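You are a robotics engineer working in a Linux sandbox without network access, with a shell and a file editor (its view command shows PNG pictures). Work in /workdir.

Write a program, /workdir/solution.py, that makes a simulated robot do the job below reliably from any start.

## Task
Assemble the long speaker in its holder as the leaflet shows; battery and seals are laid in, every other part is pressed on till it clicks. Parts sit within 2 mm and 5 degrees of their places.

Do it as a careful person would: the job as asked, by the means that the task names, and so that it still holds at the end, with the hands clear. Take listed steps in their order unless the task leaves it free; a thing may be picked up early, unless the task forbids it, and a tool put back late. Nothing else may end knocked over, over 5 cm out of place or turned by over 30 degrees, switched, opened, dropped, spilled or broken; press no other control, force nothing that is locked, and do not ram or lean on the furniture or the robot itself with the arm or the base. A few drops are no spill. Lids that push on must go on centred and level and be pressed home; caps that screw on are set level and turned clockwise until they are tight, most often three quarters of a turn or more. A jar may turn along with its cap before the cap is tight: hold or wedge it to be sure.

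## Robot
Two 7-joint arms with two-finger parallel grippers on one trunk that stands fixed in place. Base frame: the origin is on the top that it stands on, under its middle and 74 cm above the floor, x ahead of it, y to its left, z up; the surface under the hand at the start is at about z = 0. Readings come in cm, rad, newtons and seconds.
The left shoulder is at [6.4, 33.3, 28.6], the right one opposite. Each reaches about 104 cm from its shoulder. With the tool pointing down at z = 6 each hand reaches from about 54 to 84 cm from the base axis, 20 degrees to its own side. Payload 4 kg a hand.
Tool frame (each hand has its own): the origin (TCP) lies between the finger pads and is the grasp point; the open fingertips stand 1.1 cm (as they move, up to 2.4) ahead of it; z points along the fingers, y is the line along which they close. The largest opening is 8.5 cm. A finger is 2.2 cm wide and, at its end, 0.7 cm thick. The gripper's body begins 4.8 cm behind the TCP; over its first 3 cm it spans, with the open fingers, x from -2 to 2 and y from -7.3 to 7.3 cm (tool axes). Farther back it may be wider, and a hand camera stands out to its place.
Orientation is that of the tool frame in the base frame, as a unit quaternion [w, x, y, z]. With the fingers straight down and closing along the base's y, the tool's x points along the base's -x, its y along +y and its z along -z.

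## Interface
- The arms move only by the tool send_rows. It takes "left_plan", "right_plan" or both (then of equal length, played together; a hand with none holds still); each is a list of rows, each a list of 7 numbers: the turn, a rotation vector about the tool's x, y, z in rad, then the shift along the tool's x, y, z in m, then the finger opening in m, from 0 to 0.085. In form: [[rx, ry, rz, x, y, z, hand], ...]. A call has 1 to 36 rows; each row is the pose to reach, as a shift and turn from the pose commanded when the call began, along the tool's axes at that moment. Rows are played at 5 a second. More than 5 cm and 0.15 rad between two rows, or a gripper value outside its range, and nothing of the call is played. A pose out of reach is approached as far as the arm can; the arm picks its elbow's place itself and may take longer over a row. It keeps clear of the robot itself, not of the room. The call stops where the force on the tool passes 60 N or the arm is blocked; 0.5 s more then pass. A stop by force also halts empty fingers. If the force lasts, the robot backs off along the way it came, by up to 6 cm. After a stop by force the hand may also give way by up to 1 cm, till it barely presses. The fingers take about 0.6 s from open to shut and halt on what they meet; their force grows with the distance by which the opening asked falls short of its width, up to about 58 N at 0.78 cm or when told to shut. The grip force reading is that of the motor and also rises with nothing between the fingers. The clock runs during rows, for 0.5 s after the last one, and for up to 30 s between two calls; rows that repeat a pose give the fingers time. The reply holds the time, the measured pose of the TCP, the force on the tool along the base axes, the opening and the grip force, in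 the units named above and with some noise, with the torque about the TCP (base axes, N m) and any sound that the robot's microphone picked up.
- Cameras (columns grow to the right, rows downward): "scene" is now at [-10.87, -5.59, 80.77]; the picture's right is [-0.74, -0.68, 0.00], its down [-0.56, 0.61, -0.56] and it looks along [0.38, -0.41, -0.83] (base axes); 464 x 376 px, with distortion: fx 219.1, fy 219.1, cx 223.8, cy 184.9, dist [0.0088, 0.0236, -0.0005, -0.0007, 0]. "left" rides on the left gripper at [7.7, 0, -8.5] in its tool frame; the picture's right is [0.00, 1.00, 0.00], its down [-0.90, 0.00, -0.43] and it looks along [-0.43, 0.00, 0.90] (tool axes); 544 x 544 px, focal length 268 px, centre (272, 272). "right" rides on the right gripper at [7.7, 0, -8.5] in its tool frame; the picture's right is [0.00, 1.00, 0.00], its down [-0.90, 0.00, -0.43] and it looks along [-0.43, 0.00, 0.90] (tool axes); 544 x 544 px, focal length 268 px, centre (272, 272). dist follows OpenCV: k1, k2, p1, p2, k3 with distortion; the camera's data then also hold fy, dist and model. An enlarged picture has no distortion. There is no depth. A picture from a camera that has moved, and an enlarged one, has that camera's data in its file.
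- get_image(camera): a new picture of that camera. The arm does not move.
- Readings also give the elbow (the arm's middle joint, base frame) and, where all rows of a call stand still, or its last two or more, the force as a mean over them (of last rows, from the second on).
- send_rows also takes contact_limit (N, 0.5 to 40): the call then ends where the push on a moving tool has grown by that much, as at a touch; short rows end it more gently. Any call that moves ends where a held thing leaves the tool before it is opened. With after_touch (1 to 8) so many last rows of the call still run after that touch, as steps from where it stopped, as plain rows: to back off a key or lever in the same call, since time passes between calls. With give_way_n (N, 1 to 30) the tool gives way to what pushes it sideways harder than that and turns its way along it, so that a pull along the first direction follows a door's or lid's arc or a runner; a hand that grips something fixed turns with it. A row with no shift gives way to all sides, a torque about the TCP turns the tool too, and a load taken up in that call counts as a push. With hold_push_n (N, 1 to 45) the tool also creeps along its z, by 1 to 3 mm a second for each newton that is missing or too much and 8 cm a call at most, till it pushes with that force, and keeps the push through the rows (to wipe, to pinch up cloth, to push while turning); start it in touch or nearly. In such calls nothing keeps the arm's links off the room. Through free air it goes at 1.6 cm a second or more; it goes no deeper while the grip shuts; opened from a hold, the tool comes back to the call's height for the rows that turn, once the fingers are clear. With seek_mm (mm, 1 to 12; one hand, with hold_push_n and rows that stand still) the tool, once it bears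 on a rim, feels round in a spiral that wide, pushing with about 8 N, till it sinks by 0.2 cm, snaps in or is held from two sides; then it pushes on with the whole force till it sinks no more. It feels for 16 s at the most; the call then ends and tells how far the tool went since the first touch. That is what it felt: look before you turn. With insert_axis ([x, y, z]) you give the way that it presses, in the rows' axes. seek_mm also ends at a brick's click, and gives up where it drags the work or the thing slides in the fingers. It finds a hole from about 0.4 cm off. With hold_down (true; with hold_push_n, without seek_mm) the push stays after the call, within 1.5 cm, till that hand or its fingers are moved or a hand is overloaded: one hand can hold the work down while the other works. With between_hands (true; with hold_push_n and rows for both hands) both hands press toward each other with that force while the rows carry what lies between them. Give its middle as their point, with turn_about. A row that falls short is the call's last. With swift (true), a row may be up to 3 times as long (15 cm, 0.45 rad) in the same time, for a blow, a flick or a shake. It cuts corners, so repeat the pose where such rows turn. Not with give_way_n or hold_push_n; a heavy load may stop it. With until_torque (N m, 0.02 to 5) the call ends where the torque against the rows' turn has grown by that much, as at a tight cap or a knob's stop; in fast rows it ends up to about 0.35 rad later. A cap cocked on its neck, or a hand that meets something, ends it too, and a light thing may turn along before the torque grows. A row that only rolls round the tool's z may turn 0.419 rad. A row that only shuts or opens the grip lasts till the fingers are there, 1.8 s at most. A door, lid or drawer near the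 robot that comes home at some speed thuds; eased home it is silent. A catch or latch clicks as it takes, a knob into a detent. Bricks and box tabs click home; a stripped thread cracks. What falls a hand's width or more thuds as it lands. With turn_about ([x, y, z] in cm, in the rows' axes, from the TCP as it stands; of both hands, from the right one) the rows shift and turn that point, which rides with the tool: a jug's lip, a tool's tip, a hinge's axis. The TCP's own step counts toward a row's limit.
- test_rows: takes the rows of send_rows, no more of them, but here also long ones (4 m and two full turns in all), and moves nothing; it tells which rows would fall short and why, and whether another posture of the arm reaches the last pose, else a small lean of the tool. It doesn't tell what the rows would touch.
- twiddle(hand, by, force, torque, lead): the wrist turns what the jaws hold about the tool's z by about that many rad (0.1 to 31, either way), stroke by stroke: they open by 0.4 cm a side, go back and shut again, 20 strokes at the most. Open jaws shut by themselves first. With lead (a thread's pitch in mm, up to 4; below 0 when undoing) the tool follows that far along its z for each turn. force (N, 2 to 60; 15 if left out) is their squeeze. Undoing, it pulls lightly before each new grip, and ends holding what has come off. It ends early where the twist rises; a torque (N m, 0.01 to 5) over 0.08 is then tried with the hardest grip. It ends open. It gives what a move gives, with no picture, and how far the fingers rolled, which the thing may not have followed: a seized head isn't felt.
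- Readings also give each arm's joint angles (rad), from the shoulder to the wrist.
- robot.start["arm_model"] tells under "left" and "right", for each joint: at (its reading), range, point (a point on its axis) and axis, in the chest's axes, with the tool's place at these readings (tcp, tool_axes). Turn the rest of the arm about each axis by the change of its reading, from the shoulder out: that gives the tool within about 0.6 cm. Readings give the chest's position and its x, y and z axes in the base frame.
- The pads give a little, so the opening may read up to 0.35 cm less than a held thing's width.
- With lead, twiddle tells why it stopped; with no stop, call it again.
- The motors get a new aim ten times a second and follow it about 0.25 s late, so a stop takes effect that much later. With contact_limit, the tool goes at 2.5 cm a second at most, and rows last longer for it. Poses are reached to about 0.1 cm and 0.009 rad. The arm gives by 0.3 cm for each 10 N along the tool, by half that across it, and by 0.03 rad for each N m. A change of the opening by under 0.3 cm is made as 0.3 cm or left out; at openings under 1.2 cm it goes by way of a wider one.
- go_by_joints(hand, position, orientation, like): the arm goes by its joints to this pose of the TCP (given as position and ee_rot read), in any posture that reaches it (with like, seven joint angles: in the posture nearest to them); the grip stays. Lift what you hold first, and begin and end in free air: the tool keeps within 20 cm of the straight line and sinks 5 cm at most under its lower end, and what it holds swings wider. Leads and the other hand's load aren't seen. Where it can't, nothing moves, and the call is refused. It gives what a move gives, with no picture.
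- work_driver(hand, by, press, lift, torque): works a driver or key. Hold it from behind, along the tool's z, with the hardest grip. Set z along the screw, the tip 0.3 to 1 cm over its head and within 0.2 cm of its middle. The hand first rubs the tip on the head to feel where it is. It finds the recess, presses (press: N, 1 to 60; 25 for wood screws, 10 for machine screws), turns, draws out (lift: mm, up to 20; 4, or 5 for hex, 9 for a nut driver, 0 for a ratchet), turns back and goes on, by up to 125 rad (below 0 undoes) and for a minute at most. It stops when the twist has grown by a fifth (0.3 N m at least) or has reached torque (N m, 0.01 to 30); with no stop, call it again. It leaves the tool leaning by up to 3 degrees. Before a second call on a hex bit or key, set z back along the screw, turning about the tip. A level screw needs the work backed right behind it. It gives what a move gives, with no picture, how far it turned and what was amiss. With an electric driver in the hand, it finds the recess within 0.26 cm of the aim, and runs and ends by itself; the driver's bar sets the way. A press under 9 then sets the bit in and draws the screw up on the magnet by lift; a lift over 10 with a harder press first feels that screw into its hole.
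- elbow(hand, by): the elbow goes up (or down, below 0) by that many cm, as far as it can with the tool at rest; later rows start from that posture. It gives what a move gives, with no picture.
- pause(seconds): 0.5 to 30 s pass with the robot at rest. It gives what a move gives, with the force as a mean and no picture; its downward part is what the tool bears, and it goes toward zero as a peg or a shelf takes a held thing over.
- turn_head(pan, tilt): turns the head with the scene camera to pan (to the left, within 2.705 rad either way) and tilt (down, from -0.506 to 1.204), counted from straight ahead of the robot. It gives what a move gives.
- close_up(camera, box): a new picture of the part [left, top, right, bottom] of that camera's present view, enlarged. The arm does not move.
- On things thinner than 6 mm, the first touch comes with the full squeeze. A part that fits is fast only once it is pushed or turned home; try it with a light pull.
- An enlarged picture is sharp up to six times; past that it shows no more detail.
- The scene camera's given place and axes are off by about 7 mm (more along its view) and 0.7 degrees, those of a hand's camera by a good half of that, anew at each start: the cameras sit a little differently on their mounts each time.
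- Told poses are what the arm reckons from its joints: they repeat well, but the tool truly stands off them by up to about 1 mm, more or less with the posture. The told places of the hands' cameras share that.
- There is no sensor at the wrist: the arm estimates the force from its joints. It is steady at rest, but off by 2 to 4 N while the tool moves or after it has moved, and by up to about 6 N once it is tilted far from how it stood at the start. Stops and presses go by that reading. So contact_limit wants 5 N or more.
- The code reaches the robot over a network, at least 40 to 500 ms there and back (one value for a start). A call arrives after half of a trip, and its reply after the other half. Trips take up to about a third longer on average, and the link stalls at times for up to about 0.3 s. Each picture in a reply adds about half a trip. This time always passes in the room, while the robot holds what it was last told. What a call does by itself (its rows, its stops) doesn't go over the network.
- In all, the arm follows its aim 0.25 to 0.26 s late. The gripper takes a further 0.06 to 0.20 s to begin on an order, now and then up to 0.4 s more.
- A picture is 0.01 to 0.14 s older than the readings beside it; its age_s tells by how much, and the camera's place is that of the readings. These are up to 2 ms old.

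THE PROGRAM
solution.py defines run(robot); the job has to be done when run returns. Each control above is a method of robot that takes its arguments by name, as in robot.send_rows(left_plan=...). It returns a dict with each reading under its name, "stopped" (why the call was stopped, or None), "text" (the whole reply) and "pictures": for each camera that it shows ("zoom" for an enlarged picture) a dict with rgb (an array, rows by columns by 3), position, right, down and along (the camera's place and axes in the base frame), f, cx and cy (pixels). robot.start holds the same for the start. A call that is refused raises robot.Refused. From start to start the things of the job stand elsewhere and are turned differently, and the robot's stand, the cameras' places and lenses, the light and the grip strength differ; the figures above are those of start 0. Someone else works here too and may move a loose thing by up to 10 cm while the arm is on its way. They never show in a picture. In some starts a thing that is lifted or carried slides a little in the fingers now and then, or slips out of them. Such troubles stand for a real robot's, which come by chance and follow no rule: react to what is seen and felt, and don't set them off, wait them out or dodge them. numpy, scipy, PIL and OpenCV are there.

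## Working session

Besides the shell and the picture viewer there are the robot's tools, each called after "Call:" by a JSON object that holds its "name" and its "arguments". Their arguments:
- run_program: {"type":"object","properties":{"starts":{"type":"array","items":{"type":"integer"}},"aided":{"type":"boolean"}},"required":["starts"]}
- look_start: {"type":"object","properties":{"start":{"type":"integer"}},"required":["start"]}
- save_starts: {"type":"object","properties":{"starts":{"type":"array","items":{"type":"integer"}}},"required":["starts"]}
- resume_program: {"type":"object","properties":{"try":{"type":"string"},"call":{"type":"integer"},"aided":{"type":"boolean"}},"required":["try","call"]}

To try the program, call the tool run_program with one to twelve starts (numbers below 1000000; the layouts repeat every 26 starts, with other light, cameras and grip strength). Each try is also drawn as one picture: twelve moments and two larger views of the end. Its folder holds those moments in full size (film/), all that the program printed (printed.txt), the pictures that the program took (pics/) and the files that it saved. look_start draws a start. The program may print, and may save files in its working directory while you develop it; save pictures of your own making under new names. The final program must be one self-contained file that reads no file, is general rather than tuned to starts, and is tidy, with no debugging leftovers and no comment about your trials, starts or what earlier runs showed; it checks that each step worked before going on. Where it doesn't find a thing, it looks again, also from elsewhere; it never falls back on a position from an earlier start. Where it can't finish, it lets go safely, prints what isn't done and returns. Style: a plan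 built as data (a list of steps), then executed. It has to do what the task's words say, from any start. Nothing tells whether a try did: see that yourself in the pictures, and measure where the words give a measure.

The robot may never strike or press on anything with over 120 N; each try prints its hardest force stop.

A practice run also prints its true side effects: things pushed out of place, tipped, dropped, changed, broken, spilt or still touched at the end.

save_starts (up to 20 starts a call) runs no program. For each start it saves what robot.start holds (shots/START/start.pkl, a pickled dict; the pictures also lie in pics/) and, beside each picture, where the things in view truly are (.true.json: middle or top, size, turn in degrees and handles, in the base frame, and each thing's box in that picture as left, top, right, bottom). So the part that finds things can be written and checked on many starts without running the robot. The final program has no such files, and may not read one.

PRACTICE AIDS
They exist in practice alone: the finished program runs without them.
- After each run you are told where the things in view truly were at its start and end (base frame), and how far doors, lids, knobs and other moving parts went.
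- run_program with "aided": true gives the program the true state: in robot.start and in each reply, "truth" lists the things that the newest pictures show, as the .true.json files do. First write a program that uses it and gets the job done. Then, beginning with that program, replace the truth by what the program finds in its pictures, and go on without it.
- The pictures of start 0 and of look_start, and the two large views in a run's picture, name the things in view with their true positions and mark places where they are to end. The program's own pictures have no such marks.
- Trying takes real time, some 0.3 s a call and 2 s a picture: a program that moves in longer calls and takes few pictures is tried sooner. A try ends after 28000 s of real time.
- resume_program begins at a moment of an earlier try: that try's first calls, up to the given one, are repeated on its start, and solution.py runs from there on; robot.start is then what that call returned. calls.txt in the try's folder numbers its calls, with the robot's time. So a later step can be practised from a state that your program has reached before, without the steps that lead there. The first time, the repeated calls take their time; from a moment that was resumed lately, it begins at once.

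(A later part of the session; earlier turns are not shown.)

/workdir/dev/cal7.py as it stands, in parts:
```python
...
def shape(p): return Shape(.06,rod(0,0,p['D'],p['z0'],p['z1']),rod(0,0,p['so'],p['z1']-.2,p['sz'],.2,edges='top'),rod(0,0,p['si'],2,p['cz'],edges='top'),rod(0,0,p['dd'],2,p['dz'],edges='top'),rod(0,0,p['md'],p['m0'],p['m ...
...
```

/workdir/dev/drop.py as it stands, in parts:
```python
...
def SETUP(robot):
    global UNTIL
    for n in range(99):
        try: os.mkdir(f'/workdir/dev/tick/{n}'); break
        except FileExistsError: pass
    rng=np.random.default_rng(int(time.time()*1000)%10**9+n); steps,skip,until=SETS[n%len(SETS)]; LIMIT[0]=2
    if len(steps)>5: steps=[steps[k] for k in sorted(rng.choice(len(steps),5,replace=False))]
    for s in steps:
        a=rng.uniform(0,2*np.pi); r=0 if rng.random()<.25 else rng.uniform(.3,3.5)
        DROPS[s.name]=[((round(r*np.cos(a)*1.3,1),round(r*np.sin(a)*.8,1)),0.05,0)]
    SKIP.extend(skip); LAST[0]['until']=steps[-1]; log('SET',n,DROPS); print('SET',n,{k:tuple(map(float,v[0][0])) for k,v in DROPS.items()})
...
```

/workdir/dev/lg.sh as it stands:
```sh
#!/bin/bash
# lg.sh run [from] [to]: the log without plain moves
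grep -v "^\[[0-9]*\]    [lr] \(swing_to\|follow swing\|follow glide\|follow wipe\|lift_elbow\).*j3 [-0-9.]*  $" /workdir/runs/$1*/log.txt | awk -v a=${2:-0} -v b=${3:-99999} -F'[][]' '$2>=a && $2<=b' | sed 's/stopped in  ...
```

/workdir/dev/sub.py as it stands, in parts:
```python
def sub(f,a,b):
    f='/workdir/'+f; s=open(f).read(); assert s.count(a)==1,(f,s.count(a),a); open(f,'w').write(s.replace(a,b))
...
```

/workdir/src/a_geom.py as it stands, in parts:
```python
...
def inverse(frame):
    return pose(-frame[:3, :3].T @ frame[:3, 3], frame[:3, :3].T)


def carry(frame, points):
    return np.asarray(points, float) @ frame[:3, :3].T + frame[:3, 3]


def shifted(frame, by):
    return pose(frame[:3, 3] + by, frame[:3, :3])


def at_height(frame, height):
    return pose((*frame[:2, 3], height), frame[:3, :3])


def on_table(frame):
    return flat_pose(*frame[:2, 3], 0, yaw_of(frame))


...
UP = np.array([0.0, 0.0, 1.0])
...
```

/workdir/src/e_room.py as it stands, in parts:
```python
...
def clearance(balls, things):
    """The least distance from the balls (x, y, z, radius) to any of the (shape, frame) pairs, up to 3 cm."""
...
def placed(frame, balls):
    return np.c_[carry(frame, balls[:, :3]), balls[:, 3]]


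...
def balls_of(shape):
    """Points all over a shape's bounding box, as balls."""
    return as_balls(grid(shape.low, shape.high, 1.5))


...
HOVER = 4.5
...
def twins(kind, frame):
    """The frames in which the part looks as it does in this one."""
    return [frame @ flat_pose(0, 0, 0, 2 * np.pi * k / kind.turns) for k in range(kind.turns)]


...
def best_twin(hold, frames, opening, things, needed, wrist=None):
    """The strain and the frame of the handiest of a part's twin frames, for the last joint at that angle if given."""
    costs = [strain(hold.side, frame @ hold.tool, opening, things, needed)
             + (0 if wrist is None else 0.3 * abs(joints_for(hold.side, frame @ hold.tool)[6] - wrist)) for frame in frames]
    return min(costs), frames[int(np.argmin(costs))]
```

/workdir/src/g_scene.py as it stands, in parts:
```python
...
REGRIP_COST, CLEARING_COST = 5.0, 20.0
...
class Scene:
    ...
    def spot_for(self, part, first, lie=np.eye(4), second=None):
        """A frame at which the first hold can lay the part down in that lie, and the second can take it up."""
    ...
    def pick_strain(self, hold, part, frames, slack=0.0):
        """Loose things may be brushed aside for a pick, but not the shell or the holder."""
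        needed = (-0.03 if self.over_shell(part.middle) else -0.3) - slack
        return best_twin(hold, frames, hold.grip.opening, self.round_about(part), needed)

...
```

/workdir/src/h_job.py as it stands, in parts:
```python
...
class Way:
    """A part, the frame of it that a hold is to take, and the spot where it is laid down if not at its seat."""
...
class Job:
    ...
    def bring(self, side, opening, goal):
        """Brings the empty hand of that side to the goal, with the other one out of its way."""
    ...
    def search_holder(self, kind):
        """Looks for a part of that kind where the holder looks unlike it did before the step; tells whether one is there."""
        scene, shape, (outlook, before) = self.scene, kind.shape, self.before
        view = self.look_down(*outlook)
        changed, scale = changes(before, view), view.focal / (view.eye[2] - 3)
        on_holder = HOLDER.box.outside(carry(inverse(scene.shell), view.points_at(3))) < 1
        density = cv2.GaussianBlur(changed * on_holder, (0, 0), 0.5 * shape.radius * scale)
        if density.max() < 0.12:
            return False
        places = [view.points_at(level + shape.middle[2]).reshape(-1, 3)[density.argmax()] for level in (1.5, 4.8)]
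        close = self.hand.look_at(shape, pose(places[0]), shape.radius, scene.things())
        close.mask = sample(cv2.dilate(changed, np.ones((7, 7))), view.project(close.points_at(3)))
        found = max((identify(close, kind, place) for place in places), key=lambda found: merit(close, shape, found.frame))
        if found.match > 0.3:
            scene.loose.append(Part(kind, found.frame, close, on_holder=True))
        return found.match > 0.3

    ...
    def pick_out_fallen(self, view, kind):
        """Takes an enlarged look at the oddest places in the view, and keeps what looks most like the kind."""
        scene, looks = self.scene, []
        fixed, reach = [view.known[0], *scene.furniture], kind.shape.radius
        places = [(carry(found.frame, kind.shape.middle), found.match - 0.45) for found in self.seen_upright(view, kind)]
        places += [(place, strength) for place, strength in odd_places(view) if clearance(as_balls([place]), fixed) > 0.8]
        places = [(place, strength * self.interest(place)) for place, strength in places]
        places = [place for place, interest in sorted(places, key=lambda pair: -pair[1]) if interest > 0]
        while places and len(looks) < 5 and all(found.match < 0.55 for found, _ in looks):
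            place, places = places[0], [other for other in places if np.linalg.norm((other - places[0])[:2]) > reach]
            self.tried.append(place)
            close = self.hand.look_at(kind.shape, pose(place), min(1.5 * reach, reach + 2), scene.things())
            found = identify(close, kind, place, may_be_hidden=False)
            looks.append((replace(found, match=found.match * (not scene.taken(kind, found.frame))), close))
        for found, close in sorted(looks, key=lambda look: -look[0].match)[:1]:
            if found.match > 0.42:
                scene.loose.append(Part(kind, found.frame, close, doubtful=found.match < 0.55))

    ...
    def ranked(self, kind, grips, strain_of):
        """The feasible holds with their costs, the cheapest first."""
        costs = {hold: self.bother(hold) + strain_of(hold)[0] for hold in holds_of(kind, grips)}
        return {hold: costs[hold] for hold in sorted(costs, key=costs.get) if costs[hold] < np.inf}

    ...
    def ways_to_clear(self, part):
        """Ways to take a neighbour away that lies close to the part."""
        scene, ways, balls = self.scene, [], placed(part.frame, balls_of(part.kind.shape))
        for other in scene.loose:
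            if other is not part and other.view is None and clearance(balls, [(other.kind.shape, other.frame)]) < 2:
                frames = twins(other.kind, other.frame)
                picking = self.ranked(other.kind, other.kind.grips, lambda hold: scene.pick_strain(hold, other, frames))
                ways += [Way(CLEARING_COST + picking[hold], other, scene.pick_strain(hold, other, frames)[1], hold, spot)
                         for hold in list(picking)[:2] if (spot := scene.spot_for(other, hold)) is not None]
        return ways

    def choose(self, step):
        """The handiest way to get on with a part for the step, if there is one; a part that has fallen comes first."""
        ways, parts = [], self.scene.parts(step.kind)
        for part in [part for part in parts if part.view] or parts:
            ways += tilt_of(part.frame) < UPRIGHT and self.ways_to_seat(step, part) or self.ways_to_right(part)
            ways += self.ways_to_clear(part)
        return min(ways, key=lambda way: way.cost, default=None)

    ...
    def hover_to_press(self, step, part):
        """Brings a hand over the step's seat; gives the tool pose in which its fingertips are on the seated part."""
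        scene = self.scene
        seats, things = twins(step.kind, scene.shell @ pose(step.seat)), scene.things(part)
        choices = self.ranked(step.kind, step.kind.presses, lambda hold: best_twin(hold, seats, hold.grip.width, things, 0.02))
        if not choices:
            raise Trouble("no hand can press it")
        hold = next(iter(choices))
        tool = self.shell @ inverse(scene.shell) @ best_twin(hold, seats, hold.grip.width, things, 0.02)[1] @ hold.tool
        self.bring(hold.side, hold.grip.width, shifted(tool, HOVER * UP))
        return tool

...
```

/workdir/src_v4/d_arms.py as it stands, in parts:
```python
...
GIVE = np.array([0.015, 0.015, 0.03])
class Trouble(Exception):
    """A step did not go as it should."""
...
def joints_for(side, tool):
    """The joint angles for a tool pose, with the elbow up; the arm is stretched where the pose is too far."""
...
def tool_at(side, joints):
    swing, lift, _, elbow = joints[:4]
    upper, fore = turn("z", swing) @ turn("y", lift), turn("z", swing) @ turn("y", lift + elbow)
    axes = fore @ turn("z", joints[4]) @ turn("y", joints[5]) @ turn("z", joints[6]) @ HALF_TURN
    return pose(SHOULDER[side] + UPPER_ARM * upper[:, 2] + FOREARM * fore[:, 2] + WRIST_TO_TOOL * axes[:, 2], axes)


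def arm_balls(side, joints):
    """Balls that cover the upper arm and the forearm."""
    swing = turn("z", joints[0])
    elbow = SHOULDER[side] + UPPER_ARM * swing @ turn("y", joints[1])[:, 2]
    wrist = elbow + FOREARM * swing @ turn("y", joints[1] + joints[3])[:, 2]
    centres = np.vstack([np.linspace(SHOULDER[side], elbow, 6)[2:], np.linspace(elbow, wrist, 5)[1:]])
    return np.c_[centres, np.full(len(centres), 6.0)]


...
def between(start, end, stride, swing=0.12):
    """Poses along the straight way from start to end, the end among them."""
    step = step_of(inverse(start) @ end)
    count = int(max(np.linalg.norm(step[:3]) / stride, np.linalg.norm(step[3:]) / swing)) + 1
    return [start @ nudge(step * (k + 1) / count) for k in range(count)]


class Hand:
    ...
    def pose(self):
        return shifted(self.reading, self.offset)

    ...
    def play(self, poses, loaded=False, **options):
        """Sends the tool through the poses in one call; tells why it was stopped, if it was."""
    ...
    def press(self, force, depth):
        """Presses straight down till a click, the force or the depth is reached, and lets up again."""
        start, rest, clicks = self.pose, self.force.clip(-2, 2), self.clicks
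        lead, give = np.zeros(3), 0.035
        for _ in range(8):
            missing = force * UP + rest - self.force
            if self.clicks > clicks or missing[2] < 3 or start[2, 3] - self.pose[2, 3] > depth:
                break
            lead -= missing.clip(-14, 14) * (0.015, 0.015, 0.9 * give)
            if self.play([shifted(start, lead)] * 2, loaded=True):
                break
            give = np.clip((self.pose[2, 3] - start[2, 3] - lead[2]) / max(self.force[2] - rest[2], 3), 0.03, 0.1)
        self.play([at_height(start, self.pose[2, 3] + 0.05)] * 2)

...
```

```bash
cd /workdir && cat > /tmp/p.py <<'EOF'
import sys; sys.path.insert(0,'/workdir/dev')
from sub import *
sub('src/d_arms.py','''def arm_balls(side, joints):''','''def give_of(side, tool):
    """How far the tool gives way to a force: a matrix in cm for each newton."""
    joints = joints_for(side, tool)
    levers = np.array([(tool_at(side, joints + 1e-3 * step) - tool_at(side, joints))[:3, 3] for step in np.eye(7)])
    return 10 * levers.T @ levers + 0.015 * (np.eye(3) + np.outer(tool[:3, 2], tool[:3, 2]))


def arm_balls(side, joints):''')
between('src/d_arms.py','''        lead, give = np.zeros(3), 0.035''','''        self.play([at_height(start, self.pose[2, 3] + 0.05)] * 2)''','''        lead, give = np.zeros(3), give_of(self.side, start) @ UP
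        for _ in range(8):
            missing = (force * UP + rest - self.force).clip(-14, 14)
            if self.clicks > clicks or missing[2] < 3 or start[2, 3] - self.pose[2, 3] > depth:
                break
            lead -= 0.9 * give * missing[2] + GIVE * missing * (1, 1, 0)
            if self.play([shifted(start, lead)] * 2, loaded=True):
                break
''')
between('src/h_job.py','''        choices = self.ranked(step.kind, step.kind.presses''','''        self.bring(hold.side, hold.grip.width, shifted(tool, HOVER * UP))''','''
        def strain_of(hold):
            cost, seat = best_twin(hold, seats, hold.grip.width, things, 0.02)
            return cost + 80 * step.clicks * give_of(hold.side, seat @ hold.tool)[2, 2], seat

        hold = next(iter(self.ranked(step.kind, step.kind.presses, strain_of)), None)
        if hold is None:
            raise Trouble("no hand can press it")
        tool = self.shell @ inverse(scene.shell) @ strain_of(hold)[1] @ hold.tool
''')
EOF
python /tmp/p.py && cat dev/t26.py; grep -n "driver" runs/055_start51/log.txt | grep -v "^\S*  *[lr] " | cut -c1-200 | head -70
```

```text
# planning for fallen parts
from lab2 import *
class H: side='right'
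def job_of(st):
    j=Job.__new__(Job); j.scene=scene_of(st); j.hand=H; j.failed_holds=[]; return j
def lying(kind,x,y,z,rv,yaw):
    f=flat_pose(0,0,0,np.radians(yaw))@nudge(np.r_[0,0,0,np.radians(rv)]); return shifted(f,np.array([x,y,z])-np.r_[carry(f,kind.shape.middle)[:2],carry(f,kind.shape.skin)[:,2].min()])
def plan(j,kind,frame,tag=''):
    j.scene.loose=[p for p in j.scene.loose if p.kind is not kind]; p=Part(kind,frame,1); j.scene.loose.append(p); t=time.time()
    step=next(s for s in PLAN if s.kind is kind)
    try:
        w=j.choose(step)
        if w is None: raise Trouble("none")
        g=w.hold.grip
        print(tag,kind.name,'tilt %d'%np.degrees(tilt_of(frame)),'%.1fs cost %.1f'%(time.time()-t,w.cost),w.hold.side,'lean %d w %.1f depth %.2f gcost %.1f y %.1f'%(np.degrees(w.hold.lean),g.width,g.high-g.low,g.cost,g.y),'->',None if w.spot is None else (w.spot[:3,3].round(1),round(np.degrees(lean_of(kind,w.spot))),'drop %.2f'%carry(w.spot,kind.shape.skin)[:,2].min()))
    except Trouble as e: print(tag,kind.name,e,'%.1fs'%(time.time()-t))
    j.scene.loose.remove(p)
if __name__=='__main__':
    j=job_of(load('/workdir/runs/044_start38/034_identify_clip1.pkl')['state'])
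    plan(j,CLIP,lying(CLIP,28.9,-37.2,2.8,(0,90,0),-138),'on battery')
    plan(j,CLIP,lying(CLIP,29,-34.2,1.8,(0,0,0),90),'straddling')
    plan(j,CLIP,lying(CLIP,29.7,-39.6,1.2,(0,90,0),-72),'floor')
    for kind,rv in ((CLIP,(0,90,0)),(CLIP,(0,180,0)),(CLIP,(90,0,0)),(MODULE,(90,0,0)),(MODULE,(180,0,0)),(MODULE,(0,90,0)),(BATTERY,(90,0,0)),(BATTERY,(0,20,0)),(DRIVER,(0,59.5,0)),(DRIVER,(0,180,0)),(DISC,(0,180,0)),(DISC,(0,90,0)),(BUTTON,(0,90,0)),(KNOB,(0,90,0)),(KNOB,(0,180,0)),(SEAL,(0,12,0)),(BOARD,(0,15,0)),(BOARD,(70,0,0)),(BAFFLE,(12,0,0)),(GRILLE,(0,5,0))):
        plan(j,kind,lying(kind,38,-24,0,rv,40))
35:[20]   seen driver 0.73@47.3,-59.4,-0.0
36:[21]   seen driver 0.71@47.3,-59.4,-0.0
37:[21] RECOG 013_recognise_driver match 0.71 at [ 47.29 -59.43  -0.03] 0
63:[35]   seen driver 0.74@7.2,-56.4,-0.0
73:[48]   seen driver 0.73@6.9,-56.6,-0.0
80:[55]   seen driver 0.82@7.2,-56.5,-0.0
466:[387] PERFORM first driver real 845
470:[390] INSTALL first driver
472:[390] INSPECT driver [ 47.7 -59.8   1.2] tilt 0 right lean 5 w 4.4 low 1.75 gcost 0.0 cost 0.8 close [-0.71  0.71  0.  ]
476:[394] LOCATE 081_inspect_driver match 0.74 [ 0.387 -0.162 -0.033  0.001 -0.     0.   ] at [ 47.56 -59.39  -0.03] 135
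481:[398] FIND 082_sight_held_driver match 0.61 [-0.034 -0.018 -0.048 -0.001  0.005 -0.001] at [ 47.6  -59.4   -0.05] 135
487:[403] FIND 083_sight_held_driver match 0.63 [-0.012 -0.033 -0.039 -0.004  0.003 -0.001] at [ 29.07 -33.42   7.18] -180
509:[423] PERFORM second driver real 916
514:[427] INSTALL second driver
526:[437]   seen driver 0.77@6.9,-56.5,-0.0 0.18@-6.4,-51.5,0.0
527:[438] RECOG 090_recognise_driver match 0.00 at [ 32.51 -35.13   2.57] 0
528:[438] IDENT 091_identify_driver match 0.24 at [ 32.37 -34.81   6.  ] up [ 0.96  0.02 -0.28] tilt 106 14s
529:[439] RECOG 092_recognise_driver match 0.00 at [ 32.49 -44.9    2.57] 0
530:[439] IDENT 093_identify_driver match 0.00 at [ 32.93 -45.24   3.67] up [ 0.97  0.25 -0.  ] tilt 90 9s
531:[440] RECOG 094_recognise_driver match 0.00 at [ 28.55 -36.94   5.14] 0
532:[440] IDENT 095_identify_driver match 0.24 at [ 29.32 -33.45   8.  ] up [ 0.32  0.14 -0.94] tilt 159 10s
533:[441] RECOG 096_recognise_driver match 0.00 at [ 32.15 -84.38   0.  ] 0
534:[441] IDENT 097_identify_driver match 0.00 at [ 31.45 -81.45   2.41] up [ 0.23 -0.72 -0.66] tilt 131 7s
535:[442] RECOG 098_recognise_driver match 0.00 at [ 30.6  -29.52   1.63] 0
536:[442] IDENT 099_identify_driver match 0.00 at [ 31.26 -34.13   7.1 ] up [ 0.97 -0.23 -0.  ] tilt 90 13s
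541:[448]   seen driver 0.76@7.0,-56.6,-0.0
542:[449] RECOG 102_recognise_driver match 0.00 at [ 27.45 -29.77   2.57] 0
543:[449] IDENT 103_identify_driver match 0.00 at [ 30.33 -29.47   3.67] up [ 1.   -0.06 -0.  ] tilt 90 11s
544:[450] RECOG 104_recognise_driver match 0.00 at [ 31.03 -30.21   0.93] 0
545:[450] IDENT 105_identify_driver match 0.00 at [ 32.28 -32.71   6.61] up [ 1.    0.09 -0.  ] tilt 90 16s
546:[451] RECOG 106_recognise_driver match 0.00 at [ 53.03 -15.93   0.  ] 0
547:[451] IDENT 107_identify_driver match 0.00 at [ 53.09 -19.83   3.11] up [ 0.88  0.17 -0.44] tilt 116 12s
548:[452]   seen driver 0.75@7.0,-56.6,-0.0
549:[452] RECOG 108_recognise_driver match 0.75 at [  7.   -56.61  -0.03] 0
550:[452] IDENT 109_identify_driver match 0.75 at [  7.   -56.61   1.2 ] up [0. 0. 1.] tilt 0 7s
551:[453] RECOG 110_recognise_driver match 0.00 at [ 54.62 -11.52   0.  ] 0
552:[453] IDENT 111_identify_driver match 0.00 at [ 52.85 -10.15   1.64] up [ 0.85 -0.23  0.47] tilt 62 6s
559:[460]   seen driver 0.75@7.3,-56.4,-0.0
560:[461] RECOG 115_recognise_driver match 0.00 at [ 25.63 -34.86   2.57] 0
561:[461] IDENT 116_identify_driver match 0.00 at [ 24.74 -39.01   6.2 ] up [ 0.77 -0.55  0.33] tilt 71 11s
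562:[462] RECOG 117_recognise_driver match 0.00 at [ 25.62 -48.08   2.57] 0
563:[462] IDENT 118_identify_driver match 0.00 at [ 27.84 -51.38   4.31] up [0.89 0.27 0.38] tilt 68 8s
564:[463] RECOG 119_recognise_driver match 0.00 at [ 40.83 -53.03   1.63] 0
565:[463] IDENT 120_identify_driver match 0.00 at [ 40.62 -52.65   2.69] up [ 0. -0.  1.] tilt 0 7s
566:[464] RECOG 121_recognise_driver match 0.00 at [ 55.38 -59.93  -0.  ] 0
567:[464] IDENT 122_identify_driver match 0.00 at [ 52.66 -57.18   3.03] up [ 0.73  0.09 -0.67] tilt 132 17s
568:[465] RECOG 123_recognise_driver match 0.00 at [ 20.6  -77.13   0.  ] 0
569:[465] IDENT 124_identify_driver match 0.00 at [ 20.94 -74.76   2.37] up [ 0.96 -0.2  -0.18] tilt 101 7s
574:[472] RECOG 127_recognise_driver match 0.00 at [ 41.6  -61.7    1.57] 0
575:[472] IDENT 128_identify_driver match 0.00 at [ 39.99 -58.62   3.1 ] up [0.74 0.22 0.63] tilt 51 6s
576:[473] RECOG 129_recognise_driver match 0.00 at [ 31.05 -50.62   0.86] 0
577:[473] IDENT 130_identify_driver match 0.00 at [ 32.23 -51.25   6.26] up [ 0.77  0.63 -0.  ] tilt 90 6s
578:[474] RECOG 131_recognise_driver match 0.00 at [ 54.74 -77.23  -0.  ] 0
579:[474] IDENT 132_identify_driver match 0.00 at [ 52.33 -73.76   1.63] up [ 0.78 -0.01  0.63] tilt 51 5s
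580:[475] RECOG 133_recognise_driver match 0.00 at [ 44.01 -65.28   0.  ] 0
581:[475] IDENT 134_identify_driver match 0.49 at [ 40.82 -64.68   3.53] up [ 0.44 -0.2  -0.88] tilt 151 6s
582:[476] RECOG 135_recognise_driver match 0.00 at [ 32.12 -82.39   0.  ] 0
583:[476] IDENT 136_identify_driver match 0.00 at [ 32.12 -82.39   1.23] up [0. 0. 1.] tilt 0 5s
584:[476] INSTALL second driver
720:[589] INSPECT driver [ 40.8 -64.7   3.5] tilt 151 right lean 0 w 4.4 low 1.52 gcost 0.7 cost 20.1 close [-0.99 -0.14 -0.  ] -> spot [ 44.4 -65.2   2. ] tilt 83
724:[593] RECOG 144_recognise_driver match 0.00 at [ 40.82 -64.68   3.53] 0
725:[593] IDENT 145_identify_driver match 0.00 at [ 41.19 -60.27   2.47] up [ 0.82 -0.18 -0.55] tilt 123 17s
739:[605]   seen driver 0.79@7.0,-56.5,-0.0
740:[606] RECOG 150_recognise_driver match 0.00 at [ 43.35 -54.74   1.63] 0
741:[606] IDENT 151_identify_driver match 0.00 at [ 43.53 -55.22   2.7 ] up [0. 0. 1.] tilt 0 5s
742:[607] RECOG 152_recognise_driver match 0.00 at [ 54.82 -60.35   0.  ] 0
743:[607] IDENT 153_identify_driver match 0.00 at [ 55.06 -60.43   2.25] up [ 0.9   0.43 -0.05] tilt 93 5s
744:[608] RECOG 154_recognise_driver match 0.00 at [ 31.35 -83.52   0.  ] 0
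745:[608] IDENT 155_identify_driver match 0.00 at [ 31.35 -83.52   1.23] up [0. 0. 1.] tilt 0 6s
746:[609] RECOG 156_recognise_driver match 0.00 at [ 30.79 -50.2    0.93] 0
```

```bash
cd /workdir && sed -n 1,90p runs/055_start51/log.txt | grep -v "^\S*  *[lr] " | cut -c1-170; grep -n "bass_disc\|bass disc" runs/055_start51/log.txt | cut -c1-170 | tail -30
```

```text
[7] FIND 001_calibrate_fingers match 0.84 [-0.17  -0.053  0.013 -0.003  0.     0.012] at [-0.17 -0.05  0.01] 1
[7] FIND 002_calibrate_fingers match 0.84 [-0.     0.001 -0.     0.001 -0.     0.001] at [-0.17 -0.05  0.01] 1
[13] ROUND 003_round right [ 38. -25.  43.]
[13]   seen holder 0.70@28.9,-40.0,-0.0 0.32@33.7,13.9,0.0 0.31@39.6,13.8,0.0 0.22@33.7,17.0,-0.0
[14] FIND 004_confirm_workplace_holder match 0.69 [-0.002  0.006 -0.018 -0.    -0.001 -0.   ] at [ 28.89 -40.    -0.02] 90
[14] FIND 005_confirm_workplace_leaflet match 0.73 [-2.088  0.535 -0.929 -0.     0.001  0.   ] at [ 60.62 -38.    13.25] -90
[14] FIT  <lambda> match 0.18 [-0.004 -0.146 -0.003  0.     0.    -0.002]
[14] FIT  <lambda> match 0.69 [ 0.    -0.009 -0.005  0.    -0.     0.001]
[14] FIND 006_align_shell match 0.70 [ 0.001  0.004 -0.001 -0.     0.     0.   ] at [ 28.9 -40.   -0. ] -90
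[14]   seen grille 0.81@40.6,-57.5,-0.0 0.21@18.3,-42.6,-0.0 0.18@18.2,-36.0,-0.0 0.03@-2.8,-81.5,0.0
[15]   seen grille 0.81@40.6,-57.5,-0.0
[15] RECOG 007_recognise_grille match 0.81 at [ 40.63 -57.52  -0.02] 90
[15]   seen baffle 0.67@43.5,-38.6,0.0 0.41@45.3,-35.3,-0.0 0.24@17.7,-34.4,0.0 0.21@41.4,-42.6,-0.0
[16]   seen baffle 0.46@43.6,-38.7,0.0 0.43@45.4,-35.3,-0.0 0.20@46.7,-39.6,-0.0 0.19@38.0,-46.0,-0.0
[16] RECOG 008_recognise_baffle match 0.72 at [ 43.51 -38.65   0.01] -118
[16]   seen board 0.67@38.8,-19.1,0.0 0.26@26.4,-61.1,-0.0 0.22@19.0,-36.3,-0.0 0.19@26.0,-57.8,0.0
[17]   seen board 0.67@38.8,-19.1,-0.0 0.15@37.5,-16.2,-0.0 0.11@36.6,-23.1,0.0 0.09@38.6,-15.8,0.0
[17] RECOG 009_recognise_board match 0.67 at [ 38.82 -19.1   -0.02] 60
[17]   seen battery 0.76@21.8,-19.3,-0.0 0.31@20.3,-18.1,-0.0 0.28@21.7,-16.3,-0.0 0.26@21.7,-17.0,0.0
[18]   seen battery 0.79@21.9,-19.3,0.0 0.24@21.8,-18.5,0.0 0.24@21.7,-16.3,0.0 0.20@20.2,-18.1,0.0
[18] RECOG 010_recognise_battery match 0.79 at [ 21.85 -19.31   0.01] 97
[18]   seen seal 0.84@26.9,-59.9,0.0 0.74@16.9,-37.4,-0.0
[19]   seen seal 0.83@26.9,-59.9,0.0
[19] RECOG 011_recognise_seal match 0.83 at [ 26.87 -59.88   0.01] 0
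[20]   seen seal 0.84@16.7,-37.4,-0.0
[20] RECOG 012_recognise_seal match 0.84 at [ 16.72 -37.45  -0.  ] 0
[20]   seen driver 0.73@47.3,-59.4,-0.0
[21]   seen driver 0.71@47.3,-59.4,-0.0
[21] RECOG 013_recognise_driver match 0.71 at [ 47.29 -59.43  -0.03] 0
[21]   seen bass_disc 0.70@37.5,-68.9,-0.0 0.63@6.3,-57.2,-0.0 0.57@5.8,-57.8,-0.0 0.34@7.9,-56.2,0.0
[22]   seen bass_disc 0.70@37.5,-69.0,0.0
[22] RECOG 014_recognise_bass_disc match 0.70 at [ 37.46 -68.97   0.  ] 0
[22]   seen module 0.73@16.7,-11.7,-0.0
[23]   seen module 0.74@16.6,-11.7,-0.0
[23] RECOG 015_recognise_module match 0.74 at [ 16.64 -11.67  -0.  ] 155
[23]   seen button 0.86@21.3,-48.2,-0.0
[24]   seen button 0.81@21.3,-48.2,0.0
[24] RECOG 016_recognise_button match 0.82 at [ 21.32 -48.18   0.01] 0
[24]   seen knob 0.66@6.3,-57.3,0.0 0.49@7.9,-55.6,0.0 0.34@9.6,-56.7,-0.0 0.27@38.4,-67.1,0.0
[25]   seen knob 0.47@6.2,-57.3,0.0 0.35@7.9,-55.5,0.0 0.25@6.4,-58.4,-0.0 0.08@7.8,-59.7,-0.0
[25] RECOG 017_recognise_knob match 0.46 at [  6.19 -57.28   0.  ] 0
[26]   seen knob 0.29@6.6,-57.2,-0.0 0.29@8.0,-55.4,0.0 0.16@9.7,-56.5,0.0
[26] RECOG 018_recognise_knob match 0.45 at [  6.19 -57.28   0.  ] 0
[27]   seen knob 0.35@8.0,-55.5,0.0 0.15@9.7,-56.6,-0.0
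[27] RECOG 019_recognise_knob match 0.36 at [  7.93 -55.48   0.01] 0
[27]   seen clip 0.70@18.8,-27.3,-0.0 0.40@21.3,-10.4,-0.0 0.35@19.2,-26.0,-0.0 0.32@21.3,-15.3,-0.0
[28]   seen clip 0.74@18.8,-27.3,-0.0 0.28@19.9,-29.7,-0.0 0.20@19.2,-28.8,-0.0 0.17@19.9,-25.4,0.0
[28] RECOG 020_recognise_clip match 0.74 at [ 18.82 -27.3   -0.  ] 75
[35] ROUND 021_round right [ 19. -68.  38.]
[35] FIND 022_align_shell match 0.78 [ 0.045  0.334  0.002  0.    -0.    -0.   ] at [ 29.23 -40.05   0.  ] -90
[35] LOCATE 023_take_stock_knob match 0.45 [ 0.39   0.802  0.002  0.    -0.     0.   ] at [  6.58 -56.48   0.  ] 0
[35]   seen driver 0.74@7.2,-56.4,-0.0
[41] ROUND 024_round right [ 40. -75.  20.]
[41] FIND 025_align_shell match 0.71 [ 0.077 -0.044  0.002  0.     0.     0.001] at [ 29.19 -40.13   0.  ] -90
[48] ROUND 026_round right [ 32. -25.  38.]
[48] FIND 027_align_shell match 0.77 [ 0.034 -0.237  0.003  0.    -0.    -0.001] at [ 28.95 -40.16   0.  ] -90
[48]   seen driver 0.73@6.9,-56.6,-0.0
[55] ROUND 028_round right [  8. -60.  38.]
[55] FIND 029_align_shell match 0.76 [-0.062  0.259  0.005  0.    -0.     0.001] at [ 29.21 -40.1    0.01] -90
[55] LOCATE 030_take_stock_knob match 0.45 [0.203 0.358 0.002 0.    0.    0.   ] at [  7.29 -57.1    0.  ] 0
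[55]   seen driver 0.82@7.2,-56.5,-0.0
[61] ROUND 031_round right [ 50. -63.  20.]
[61] FIND 032_align_shell match 0.73 [-0.073 -0.173  0.006  0.    -0.    -0.001] at [ 29.04 -40.03   0.01] -90
[69] ROUND 033_round right [16. -8. 38.]
[69] FIND 034_align_shell match 0.75 [ 0.153  0.131  0.01   0.    -0.     0.001] at [ 29.17 -40.18   0.01] -90
38:[21]   seen bass_disc 0.70@37.5,-68.9,-0.0 0.63@6.3,-57.2,-0.0 0.57@5.8,-57.8,-0.0 0.34@7.9,-56.2,0.0
39:[22]   seen bass_disc 0.70@37.5,-69.0,0.0
40:[22] RECOG 014_recognise_bass_disc match 0.70 at [ 37.46 -68.97   0.  ] 0
698:[570] INSPECT bass_disc [ 37.8 -69.    0.8] tilt 0 right lean 0 w 2.2 low 1.00 gcost 0.0 cost 20.0 close [-0.5   0.87  0.  ] -> spot [ 28.8 -60.    0. ] tilt 0
702:[574] LOCATE 143_inspect_bass_disc match 0.69 [ 0.06   0.063 -0.039  0.001 -0.    -0.   ] at [ 37.72 -68.99  -0.04] 120
819:[663] PERFORM bass disc real 1734
824:[667] INSTALL bass disc
826:[667] INSPECT bass_disc [ 28.7 -60.    0.8] tilt 0 right lean 0 w 2.2 low 1.00 gcost 0.0 cost 0.1 close [-0.5   0.87  0.  ]
830:[671] LOCATE 186_inspect_bass_disc match 0.70 [ 0.062 -0.233 -0.033  0.001 -0.    -0.   ] at [ 28.89 -59.85  -0.03] 120
835:[675] FIND 187_sight_held_bass_disc match 0.71 [-0.045 -0.041 -0.094 -0.008 -0.002 -0.   ] at [ 28.95 -59.87  -0.09] 120
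841:[680] FIND 188_sight_held_bass_disc match 0.70 [-0.017 -0.082 -0.058 -0.014 -0.001 -0.   ] at [ 29.18 -38.08   7.16] 165
```

```bash
cd /workdir && cat > /tmp/p.py <<'EOF'
import sys; sys.path.insert(0,'/workdir/dev')
from sub import *
sub('src/h_job.py','''            if found.match > 0.3:
                part.frame = on_table(found.frame)
''','''            if found.match > (0.6 if part.doubtful else 0.3):
                part.frame, part.doubtful = on_table(found.frame), False
''')
sub('src/h_job.py','''(carry(found.frame, kind.shape.middle), found.match - 0.45)''','''(carry(found.frame, kind.shape.middle), (found.match / 0.6) ** 8)''')
between('src/h_job.py','''        scene, ways, balls = self.scene, [], placed(part.frame, balls_of(part.kind.shape))''','''    def choose(self''','''        scene, ways, balls = self.scene, [], placed(part.frame, balls_of(part.kind.shape))

        def close(other, frame):
            return frame is None or clearance(balls, [(other.kind.shape, frame)]) < 2

        for other in scene.loose:
            if other is not part and other.view is None and close(other, other.frame):
                frames = twins(other.kind, other.frame)
                picking = self.ranked(other.kind, other.kind.grips, lambda hold: scene.pick_strain(hold, other, frames))
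                ways += [Way(CLEARING_COST + picking[hold], other, scene.pick_strain(hold, other, frames)[1], hold, spot)
                         for hold in list(picking)[:2] if not close(other, spot := scene.spot_for(other, hold))]
        return ways

''')
sub('src/h_job.py','''            ways += self.ways_to_clear(part)
''','''            ways += [] if part.doubtful else self.ways_to_clear(part)
''')
EOF
python /tmp/p.py; python dev/ev.py runs/055_start50; grep -n "PERFORM" runs/055_start50/log.txt
```

```text
== 055_start50
module:  !lost D046 d048(m.00 e9.0 t119/0) d050(m.00 e9.0 t98/0) R i054(m.66 e9.0 t0/0) DRAG !it had to be drawn asi D056 d058(m.00 e9.0 t165/0) d060(m.00 e9.0 t160/0) R i064(m.72 e9.0 t0/0) i066(m.73 e9.0 t0/0) !the left hand did not  D068 d070(m.00 e9.0 t112/0) d072(m.00 e9.0 t95/0) R i076(m.67 e9.0 t0/0) DRAG !it had to be drawn asi D078 d080(m.00 e9.0 t169/0) d082(m.00 e9.0 t150/0) R i086(m.72 e9.0 t0/0) i088(m.73 e9.0 t0/0) lay lay !lost D092 d094(m.00 e9.0 t147/0) d096(m.00 e9.0 t148/0) R i100(m.71 e9.0 t180/0) lay i103(m.75 e9.0 t180/0) lay R i107(m.71 e9.0 t90/0) i109(m.58 e9.0 t90/0) lay R i113(m.68 e9.0 t0/0) i115(m.64 e9.0 t0/0) 
baffle:  !lost D125 d127(m.00 e9.0 t90/0) d129(m.52 e9.0 t180/0) lay R i136(m.66 e9.0 t0/0) i138(m.68 e9.0 t0/0) !lost D141 R i145(m.69 e9.0 t0/0) i147(m.72 e9.0 t0/0) 
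second seal:  !lost D162 d164(m.71 e9.0 t43/0) d166(m.74 e9.0 t43/0) lay R i171(m.80 e9.0 t0/0) i173(m.85 e9.0 t0/0) 
67:[37] PERFORM battery real 147
112:[74] PERFORM battery clip real 213
193:[146] PERFORM board real 398
238:[184] PERFORM module real 460
590:[456] PERFORM baffle real 1292
737:[568] PERFORM first seal real 1613
788:[611] PERFORM second seal real 1701
891:[690] PERFORM first driver real 1885
934:[726] PERFORM second driver real 1952
975:[760] PERFORM bass disc real 2020
1017:[795] PERFORM button real 2087
1060:[831] PERFORM knob real 2155
1105:[869] PERFORM grille real 2226
```

```bash
cd /workdir && W=190 dev/lg.sh 055_start50 184 420 | grep -v "RECOG\|align_shell\|follow go\|  seen" | cut -c1-190 | head -150
```

```text
[184] r follow press_home [ 19.04 -54.92 10.53] F [2. 2. 1.] w 0.0 g 34.5 t 375.5 j3 -0.03 
[184] PERFORM module real 460
[188] INSTALL module
[188] choose took 7.4
[188] INSPECT module [ 14.5 -34.8 0.5] tilt 0 left lean -15 w 2.7 low 0.05 gcost 4.3 cost 15.8 close [ 0.17 -0.99 0. ] -> spot [ 18.8 -33.9 0. ] tilt 0
[198] LOCATE 044_inspect_module match 0.74 [ 0.171 0.59 -0.043 0.001 0.001 0.049] at [ 14.01 -34.43 -0.04] 73
[199] l follow take [ 15.09 -34.17 4.21] F [-0. -1. 3.] w 3.4 g 0.1 t 406.4 j3 0.01 
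[200] l follow take [ 15.11 -34.22 3.1 ] F [ 1. -1. 1.] w 3.4 g 0.1 t 411.6 j3 -1.77 
[201] l set_opening take [ 15.11 -34.22 3.1 ] F [ 1. -1. 1.] w 2.31 g 0.0 t 413.0 j3 -1.77 
[202] l set_opening take [ 15.11 -34.22 3.1 ] F [ 1. -1. 1.] w 1.9 g 0.0 t 414.2 j3 -1.77 
[203] l set_opening take [ 15.14 -34.23 3.18] F [ 1. -2. 3.] w 1.53 g 0.3 t 415.4 j3 -1.77 
[204] l set_opening take [ 15.08 -34.14 3.24] F [ 2. -1. 3.] w 1.36 g 0.0 t 417.1 j3 -1.76 
[205] l follow fetch [ 15.06 -34.19 3.25] F [ 1. -1. 3.] w 1.09 g 0.1 t 418.3 j3 -1.76 
[205] TROUBLE it is not between the fingers
[205] RECOVER 
[206] l set_opening free_hand [ 15.05 -34.18 3.24] F [ 0. -0. 3.] w 1.39 g 0.0 t 419.3 j3 -1.76 
[207] l follow free_hand [ 15.15 -34.16 7.74] F [-2. -2. 0.] w 1.39 g 0.1 t 424.6 j3 -2.82 
[215] CHANGES 046_changes 12564
[216] IDENT 048_identify_module match 0.00 at [ 16.89 -55.22 5.66] up [-0.69 0.53 -0.49] tilt 119 12s
[216] IDENT 050_identify_module match 0.00 at [ 16.74 -54.88 5.61] up [-0.18 0.97 -0.14] tilt 98 7s
[222] ROUND 051_round right [ 28. -48. 38.]
[222] seen module 0.65@14.0,-34.9,0.0
[223] seen module 0.66@14.0,-34.9,-0.0
[223] IDENT 054_identify_module match 0.66 at [ 14.05 -34.88 0.5 ] up [ 0. -0. 1.] tilt 0 5s
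[223] INSTALL module
[223] choose took 3.8
[223] DRAG 
[232] l follow drag [ 14.61 -34.28 4.74] F [-1. -2. 2.] w 0.0 g 36.0 t 511.2 j3 -0.02 
[233] l follow drag [ 14.68 -34.35 3.57] F [ 0. -2. 1.] w 0.0 g 36.0 t 514.3 j3 -0.02 TOUCH
[234] l follow drag [ 18.31 -34.25 3.57] F [-1. -3. 1.] w 0.0 g 36.0 t 518.8 j3 -0.02 
[235] l follow drag [ 18.29 -34.24 8.17] F [-0. -0. 2.] w 0.0 g 36.4 t 521.4 j3 -0.02 
[235] TROUBLE it had to be drawn aside
[235] RECOVER 
[236] l set_opening free_hand [ 18.28 -34.23 8.12] F [ 0. -1. 2.] w 0.2 g 0.2 t 522.8 j3 -0.02 
[237] l follow free_hand [ 18.26 -34.18 12.53] F [-0. -2. 1.] w 0.2 g 0.0 t 525.4 j3 -0.02 
[246] CHANGES 056_changes 13837
[247] IDENT 058_identify_module match 0.00 at [ 14.82 -46.33 1.51] up [-0.19 0.19 -0.96] tilt 165 8s
[247] IDENT 060_identify_module match 0.00 at [ 15.81 -47.18 5.54] up [ 0.32 -0.1 -0.94] tilt 160 8s
[254] ROUND 061_round right [ 32. -41. 38.]
[254] seen module 0.69@14.1,-34.9,0.0
[255] seen module 0.72@14.1,-34.9,0.0
[255] IDENT 064_identify_module match 0.72 at [ 14.1 -34.87 0.5 ] up [ 0. -0. 1.] tilt 0 5s
[255] INSTALL module
[255] choose took 3.5
[255] INSPECT module [ 14.1 -34.9 0.5] tilt 0 left lean -15 w 2.7 low 0.05 gcost 4.3 cost 16.7 close [ 0.22 -0.98 -0. ] -> spot [ 18.8 -33.9 0. ] tilt 0
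[266] seen module 0.75@13.9,-34.7,-0.1
[266] IDENT 066_identify_module match 0.73 at [ 13.95 -34.68 0.49] up [-0. 0. 1.] tilt 0 9s
[267] l follow take [ 15.04 -34.47 5.29] F [-0. -1. -0.] w 3.43 g 0.0 t 614.2 j3 0.00 
[267] TROUBLE the left hand did not arrive: it fell short
[267] RECOVER 
[268] l set_opening free_hand [ 15.04 -34.47 5.3 ] F [-0. -1. -0.] w 3.71 g 0.0 t 615.2 j3 0.00 
[269] l follow free_hand [ 15.04 -34.49 9.79] F [ 1. -4. -0.] w 3.71 g 0.0 t 619.9 j3 -0.97 
[279] CHANGES 068_changes 18060
[280] IDENT 070_identify_module match 0.00 at [ 19.31 -55.14 4.03] up [-0.03 0.93 -0.37] tilt 112 12s
[280] IDENT 072_identify_module match 0.00 at [ 18.9 -55.01 4.11] up [ 0.04 1. -0.09] tilt 95 10s
[286] ROUND 073_round right [ 28. -48. 38.]
[286] seen module 0.62@14.1,-34.9,0.0
[287] seen module 0.67@14.1,-34.9,0.0
[287] IDENT 076_identify_module match 0.67 at [ 14.06 -34.9 0.5 ] up [ 0. -0. 1.] tilt 0 9s
[287] INSTALL module
[287] choose took 6.2
[287] DRAG 
[296] l follow drag [ 14.6 -34.27 4.75] F [-1. -1. 2.] w 0.0 g 32.2 t 704.6 j3 -0.03 
[297] l follow drag [ 14.65 -34.3 3.51] F [-1. 0. 3.] w 0.0 g 32.4 t 707.9 j3 -0.03 TOUCH
[298] l follow drag [ 17.53 -34.3 3.5 ] F [-1. -2. 2.] w 0.0 g 32.6 t 711.6 j3 -0.03 
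[299] l follow drag [ 17.47 -34.27 8.07] F [ 0. -1. 2.] w 0.0 g 32.3 t 714.3 j3 -0.03 
[299] TROUBLE it had to be drawn aside
[299] RECOVER 
[300] l set_opening free_hand [ 17.48 -34.27 8.03] F [ 0. -1. 2.] w 0.2 g 0.0 t 715.7 j3 -0.03 
[301] l follow free_hand [ 17.48 -34.25 12.61] F [-2. -3. 1.] w 0.2 g 0.0 t 718.3 j3 -0.03 
[310] CHANGES 078_changes 17111
[311] IDENT 080_identify_module match 0.00 at [ 15.76 -44.34 5.43] up [-0.1 0.16 -0.98] tilt 169 13s
[311] IDENT 082_identify_module match 0.00 at [ 15.94 -44.34 5.37] up [ 0.48 0.13 -0.87] tilt 150 10s
[318] ROUND 083_round right [ 32. -41. 38.]
[318] seen module 0.67@14.1,-34.8,0.0
[319] seen module 0.72@14.1,-34.9,0.0
[319] IDENT 086_identify_module match 0.72 at [ 14.08 -34.85 0.5 ] up [ 0. -0. 1.] tilt 0 7s
[319] INSTALL module
[319] choose took 3.7
[319] INSPECT module [ 14.1 -34.9 0.5] tilt 0 left lean -15 w 2.6 low 0.05 gcost 4.1 cost 17.2 close [-0.04 -1. 0. ] -> spot [ 18.8 -33.9 0. ] tilt 0
[330] seen module 0.73@13.9,-34.6,-0.0
[330] IDENT 088_identify_module match 0.73 at [ 13.92 -34.62 0.5 ] up [ 0. -0. 1.] tilt 0 20s
[331] l follow take [ 15. -34.72 4.07] F [-1. -3. 2.] w 3.33 g 0.1 t 810.5 j3 0.03 
[332] l follow take [ 15.03 -34.7 2.59] F [-0. -2. 2.] w 3.33 g 0.0 t 812.1 j3 0.03 
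[333] l set_opening take [ 15.09 -34.7 2.97] F [-1. -2. 2.] w 2.21 g 0.7 t 814.1 j3 0.03 the held thing left the tool
[334] l set_opening take [ 15.11 -34.7 3.01] F [-0. -2. 3.] w 2.01 g 16.6 t 815.2 j3 0.03 
[335] l follow fetch [ 15.1 -34.68 4.48] F [-0. -1. 0.] w 2.01 g 16.5 t 816.4 j3 0.03 
[335] LAY_DOWN [ 18.8 -33.9 0. ] tilt 0
[337] l follow lay_down [ 20.03 -33.65 3.9 ] F [-0. -1. 2.] w 2.01 g 16.5 t 820.5 j3 0.05 
[338] l follow lay_down [ 20.03 -33.67 2.97] F [-2. -0. 2.] w 2.01 g 17.6 t 823.2 j3 0.05 TOUCH
[339] l set_opening lay_down [ 19.93 -33.73 2.97] F [-0. -2. 1.] w 2.99 g 0.0 t 824.5 j3 0.05 
[340] l follow lay_down [ 19.83 -33.78 7.56] F [-1. -2. 0.] w 2.99 g 0.1 t 826.1 j3 0.05 
[340] choose took 0.6
[340] INSPECT module [ 18.9 -33.9 0.5] tilt 0 left lean -5 w 2.4 low 0.03 gcost 0.0 cost 17.2 close [-0.04 -1. 0. ] -> spot [ 30.8 -25.9 0. ] tilt 0
[342] LOCATE 089_inspect_module match 0.78 [-0.21 -0.231 -0.025 -0.002 0.001 0.246] at [ 18.63 -33.68 -0.03] -78
[342] choose took 1.4
[342] INSPECT module [ 18.6 -33.7 0.5] tilt 0 left lean -5 w 2.4 low 0.03 gcost 0.0 cost 17.0 close [ 0.21 -0.98 0. ] -> spot [ 30.8 -25.9 0. ] tilt 0
[344] LOCATE 090_inspect_module match 0.79 [ 0.036 -0.008 -0.019 -0.002 0. 0. ] at [ 18.63 -33.71 -0.02] -78
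[345] l follow take [ 18.67 -33.66 3.95] F [ 0. -2. 2.] w 3.13 g 0.0 t 835.1 j3 0.14 
[346] l follow take [ 18.72 -33.62 2.51] F [-0. -2. 2.] w 3.13 g 0.0 t 836.7 j3 0.13 
[347] l set_opening take [ 18.72 -33.64 2.57] F [ 0. -0. 3.] w 2.41 g 21.6 t 837.9 j3 0.13 
[348] l follow fetch [ 18.73 -33.74 4.04] F [-1. -1. -0.] w 2.41 g 22.3 t 839.0 j3 0.14 
[348] LAY_DOWN [ 30.8 -25.9 0. ] tilt 0
[350] l follow glide [ 28.95 -27.24 5.06] F [-3. -0. 3.] w 1.97 g 0.1 t 845.5 j3 -0.21 the held thing left the tool
[350] TROUBLE it is not between the fingers
[350] RECOVER 
[351] l set_opening free_hand [ 28.94 -27.24 5.05] F [-3. -0. 3.] w 2.28 g 0.0 t 846.5 j3 -0.21 
[352] l follow free_hand [ 28.93 -27.22 9.65] F [-1. -2. 1.] w 2.28 g 0.1 t 849.1 j3 -0.21 
[361] CHANGES 092_changes 6882
[362] IDENT 094_identify_module match 0.00 at [ 17.09 -48.29 3.16] up [-0.54 0. -0.84] tilt 147 11s
[362] IDENT 096_identify_module match 0.00 at [ 17.07 -48.2 2.74] up [ 0.53 -0. -0.85] tilt 148 14s
[369] ROUND 097_round right [ 32. -41. 38.]
[369] seen module 0.57@26.7,-31.5,0.0 0.20@27.0,-30.1,-0.0
[370] seen module 0.43@26.7,-31.5,0.0 0.12@26.8,-30.3,-0.0
[370] IDENT 100_identify_module match 0.71 at [ 26.75 -31.46 0.5 ] up [ 0. 0. -1.] tilt 180 12s
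[370] INSTALL module
[370] choose took 6.0
[370] INSPECT baffle [ 29.5 -42.5 0.8] tilt 0 right lean -5 w 5.6 low 0.45 gcost 0.0 cost 20.3 close [-1. -0.02 0. ] -> spot [ 30.8 -45.9 0. ] tilt 0
[375] LOCATE 101_inspect_baffle match 0.72 [-0.39 0.045 0.023 0. 0.002 0. ] at [ 29.5 -42.07 0.02] -89
[376] r follow take [ 29.47 -42.42 4.12] F [-2. 0. 1.] w 6.29 g 0.2 t 922.6 j3 0.03 
[377] r follow take [ 29.52 -42.5 2.58] F [-1. 1. 2.] w 6.29 g 0.0 t 924.2 j3 0.07 
[378] r set_opening take [ 29.52 -42.5 2.59] F [-2. 2. 3.] w 5.61 g 21.9 t 925.4 j3 0.07 
[379] r follow fetch [ 29.51 -42.49 4.12] F [-2. 2. 1.] w 5.61 g 21.8 t 926.5 j3 0.04 
[379] LAY_DOWN [ 30.8 -45.9 0. ] tilt 0
[381] r follow lay_down [ 30.86 -46.34 3.48] F [-0. 0. 3.] w 5.61 g 21.6 t 930.2 j3 0.02 
[382] r follow lay_down [ 30.87 -46.38 2.57] F [-1. 2. 3.] w 5.61 g 22.0 t 932.6 j3 0.03 TOUCH
[383] r set_opening lay_down [ 30.87 -46.38 2.57] F [-2. 2. 2.] w 6.63 g 0.1 t 933.8 j3 0.03 
[384] r follow lay_down [ 30.8 -46.35 7.12] F [-1. 0. 2.] w 6.63 g 0.1 t 935.4 j3 -0.02 
[384] choose took 4.3
[384] INSPECT module [ 26.7 -31.5 0.5] tilt 180 right lean -20 w 1.4 low 0.16 gcost 0.3 cost 28.6 close [-0.13 -0.99 -0. ] -> spot [ 22.5 -66.3 1.2] tilt 92
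[388] IDENT 103_identify_module match 0.75 at [ 26.68 -31.18 0.5 ] up [-0. -0. -1.] tilt 180 12s
[389] r follow take [ 27.6 -31.35 4.17] F [1. 2. 3.] w 2.04 g 0.1 t 954.7 j3 0.02 
[390] r follow take [ 27.54 -31.31 2.78] F [-1. 0. 4.] w 2.04 g 0.0 t 956.3 j3 0.02 
[391] r set_opening take [ 27.54 -31.31 2.77] F [-1. 1. 1.] w 1.39 g 26.2 t 957.5 j3 0.02 
[392] r follow fetch [ 27.55 -31.3 4.29] F [-0. -0. 1.] w 1.39 g 26.4 t 958.5 j3 0.02 
[392] LAY_DOWN [ 22.5 -66.3 1.2] tilt 92
[397] r follow lay_down [ 21.46 -67.74 3.07] F [-0. 2. 4.] w 1.39 g 25.9 t 971.9 j3 0.08 
[398] r follow lay_down [ 21.47 -67.79 2.07] F [0. 2. 6.] w 1.39 g 26.0 t 974.5 j3 0.08 TOUCH
[399] r set_opening lay_down [ 21.47 -67.79 2.06] F [0. 2. 5.] w 2.45 g 0.1 t 975.7 j3 0.08 
[400] r follow lay_down [ 21.42 -67.67 6.71] F [-0. 0. 1.] w 2.45 g 0.1 t 977.3 j3 0.10 
[408] ROUND 104_round right [ 19. -68. 38.]
[409] IDENT 107_identify_module match 0.71 at [ 22.64 -65.95 1.2 ] up [ 1. 0. -0.] tilt 90 10s
[409] choose took 3.1
[409] INSPECT module [ 22.6 -66. 1.2] tilt 90 right lean 0 w 1.4 low 1.63 gcost 0.7 cost 7.9 close [ 0.8 -0.6 -0. ] -> spot [ 22.6 -70. 0.4] tilt 22
[413] IDENT 109_identify_module match 0.58 at [ 22.77 -66.06 1.2 ] up [ 1. -0. -0.] tilt 90 10s
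[414] r follow take [ 22.72 -66.06 5.32] F [-1. 0. 3.] w 2.11 g 0.0 t 1016.6 j3 0.02 
[415] r follow take [ 22.77 -66.12 4.1 ] F [-1. -0. 3.] w 2.11 g 0.0 t 1018.1 j3 0.02 
[416] r set_opening take [ 22.77 -66.12 4.09] F [-1. -1. 3.] w 1.39 g 26.3 t 1019.3 j3 0.02 
[417] r follow fetch [ 22.76 -66.1 5.59] F [0. 1. 0.] w 1.39 g 26.0 t 1020.5 j3 0.02 
[417] LAY_DOWN [ 22.6 -70. 0.4] tilt 22
```

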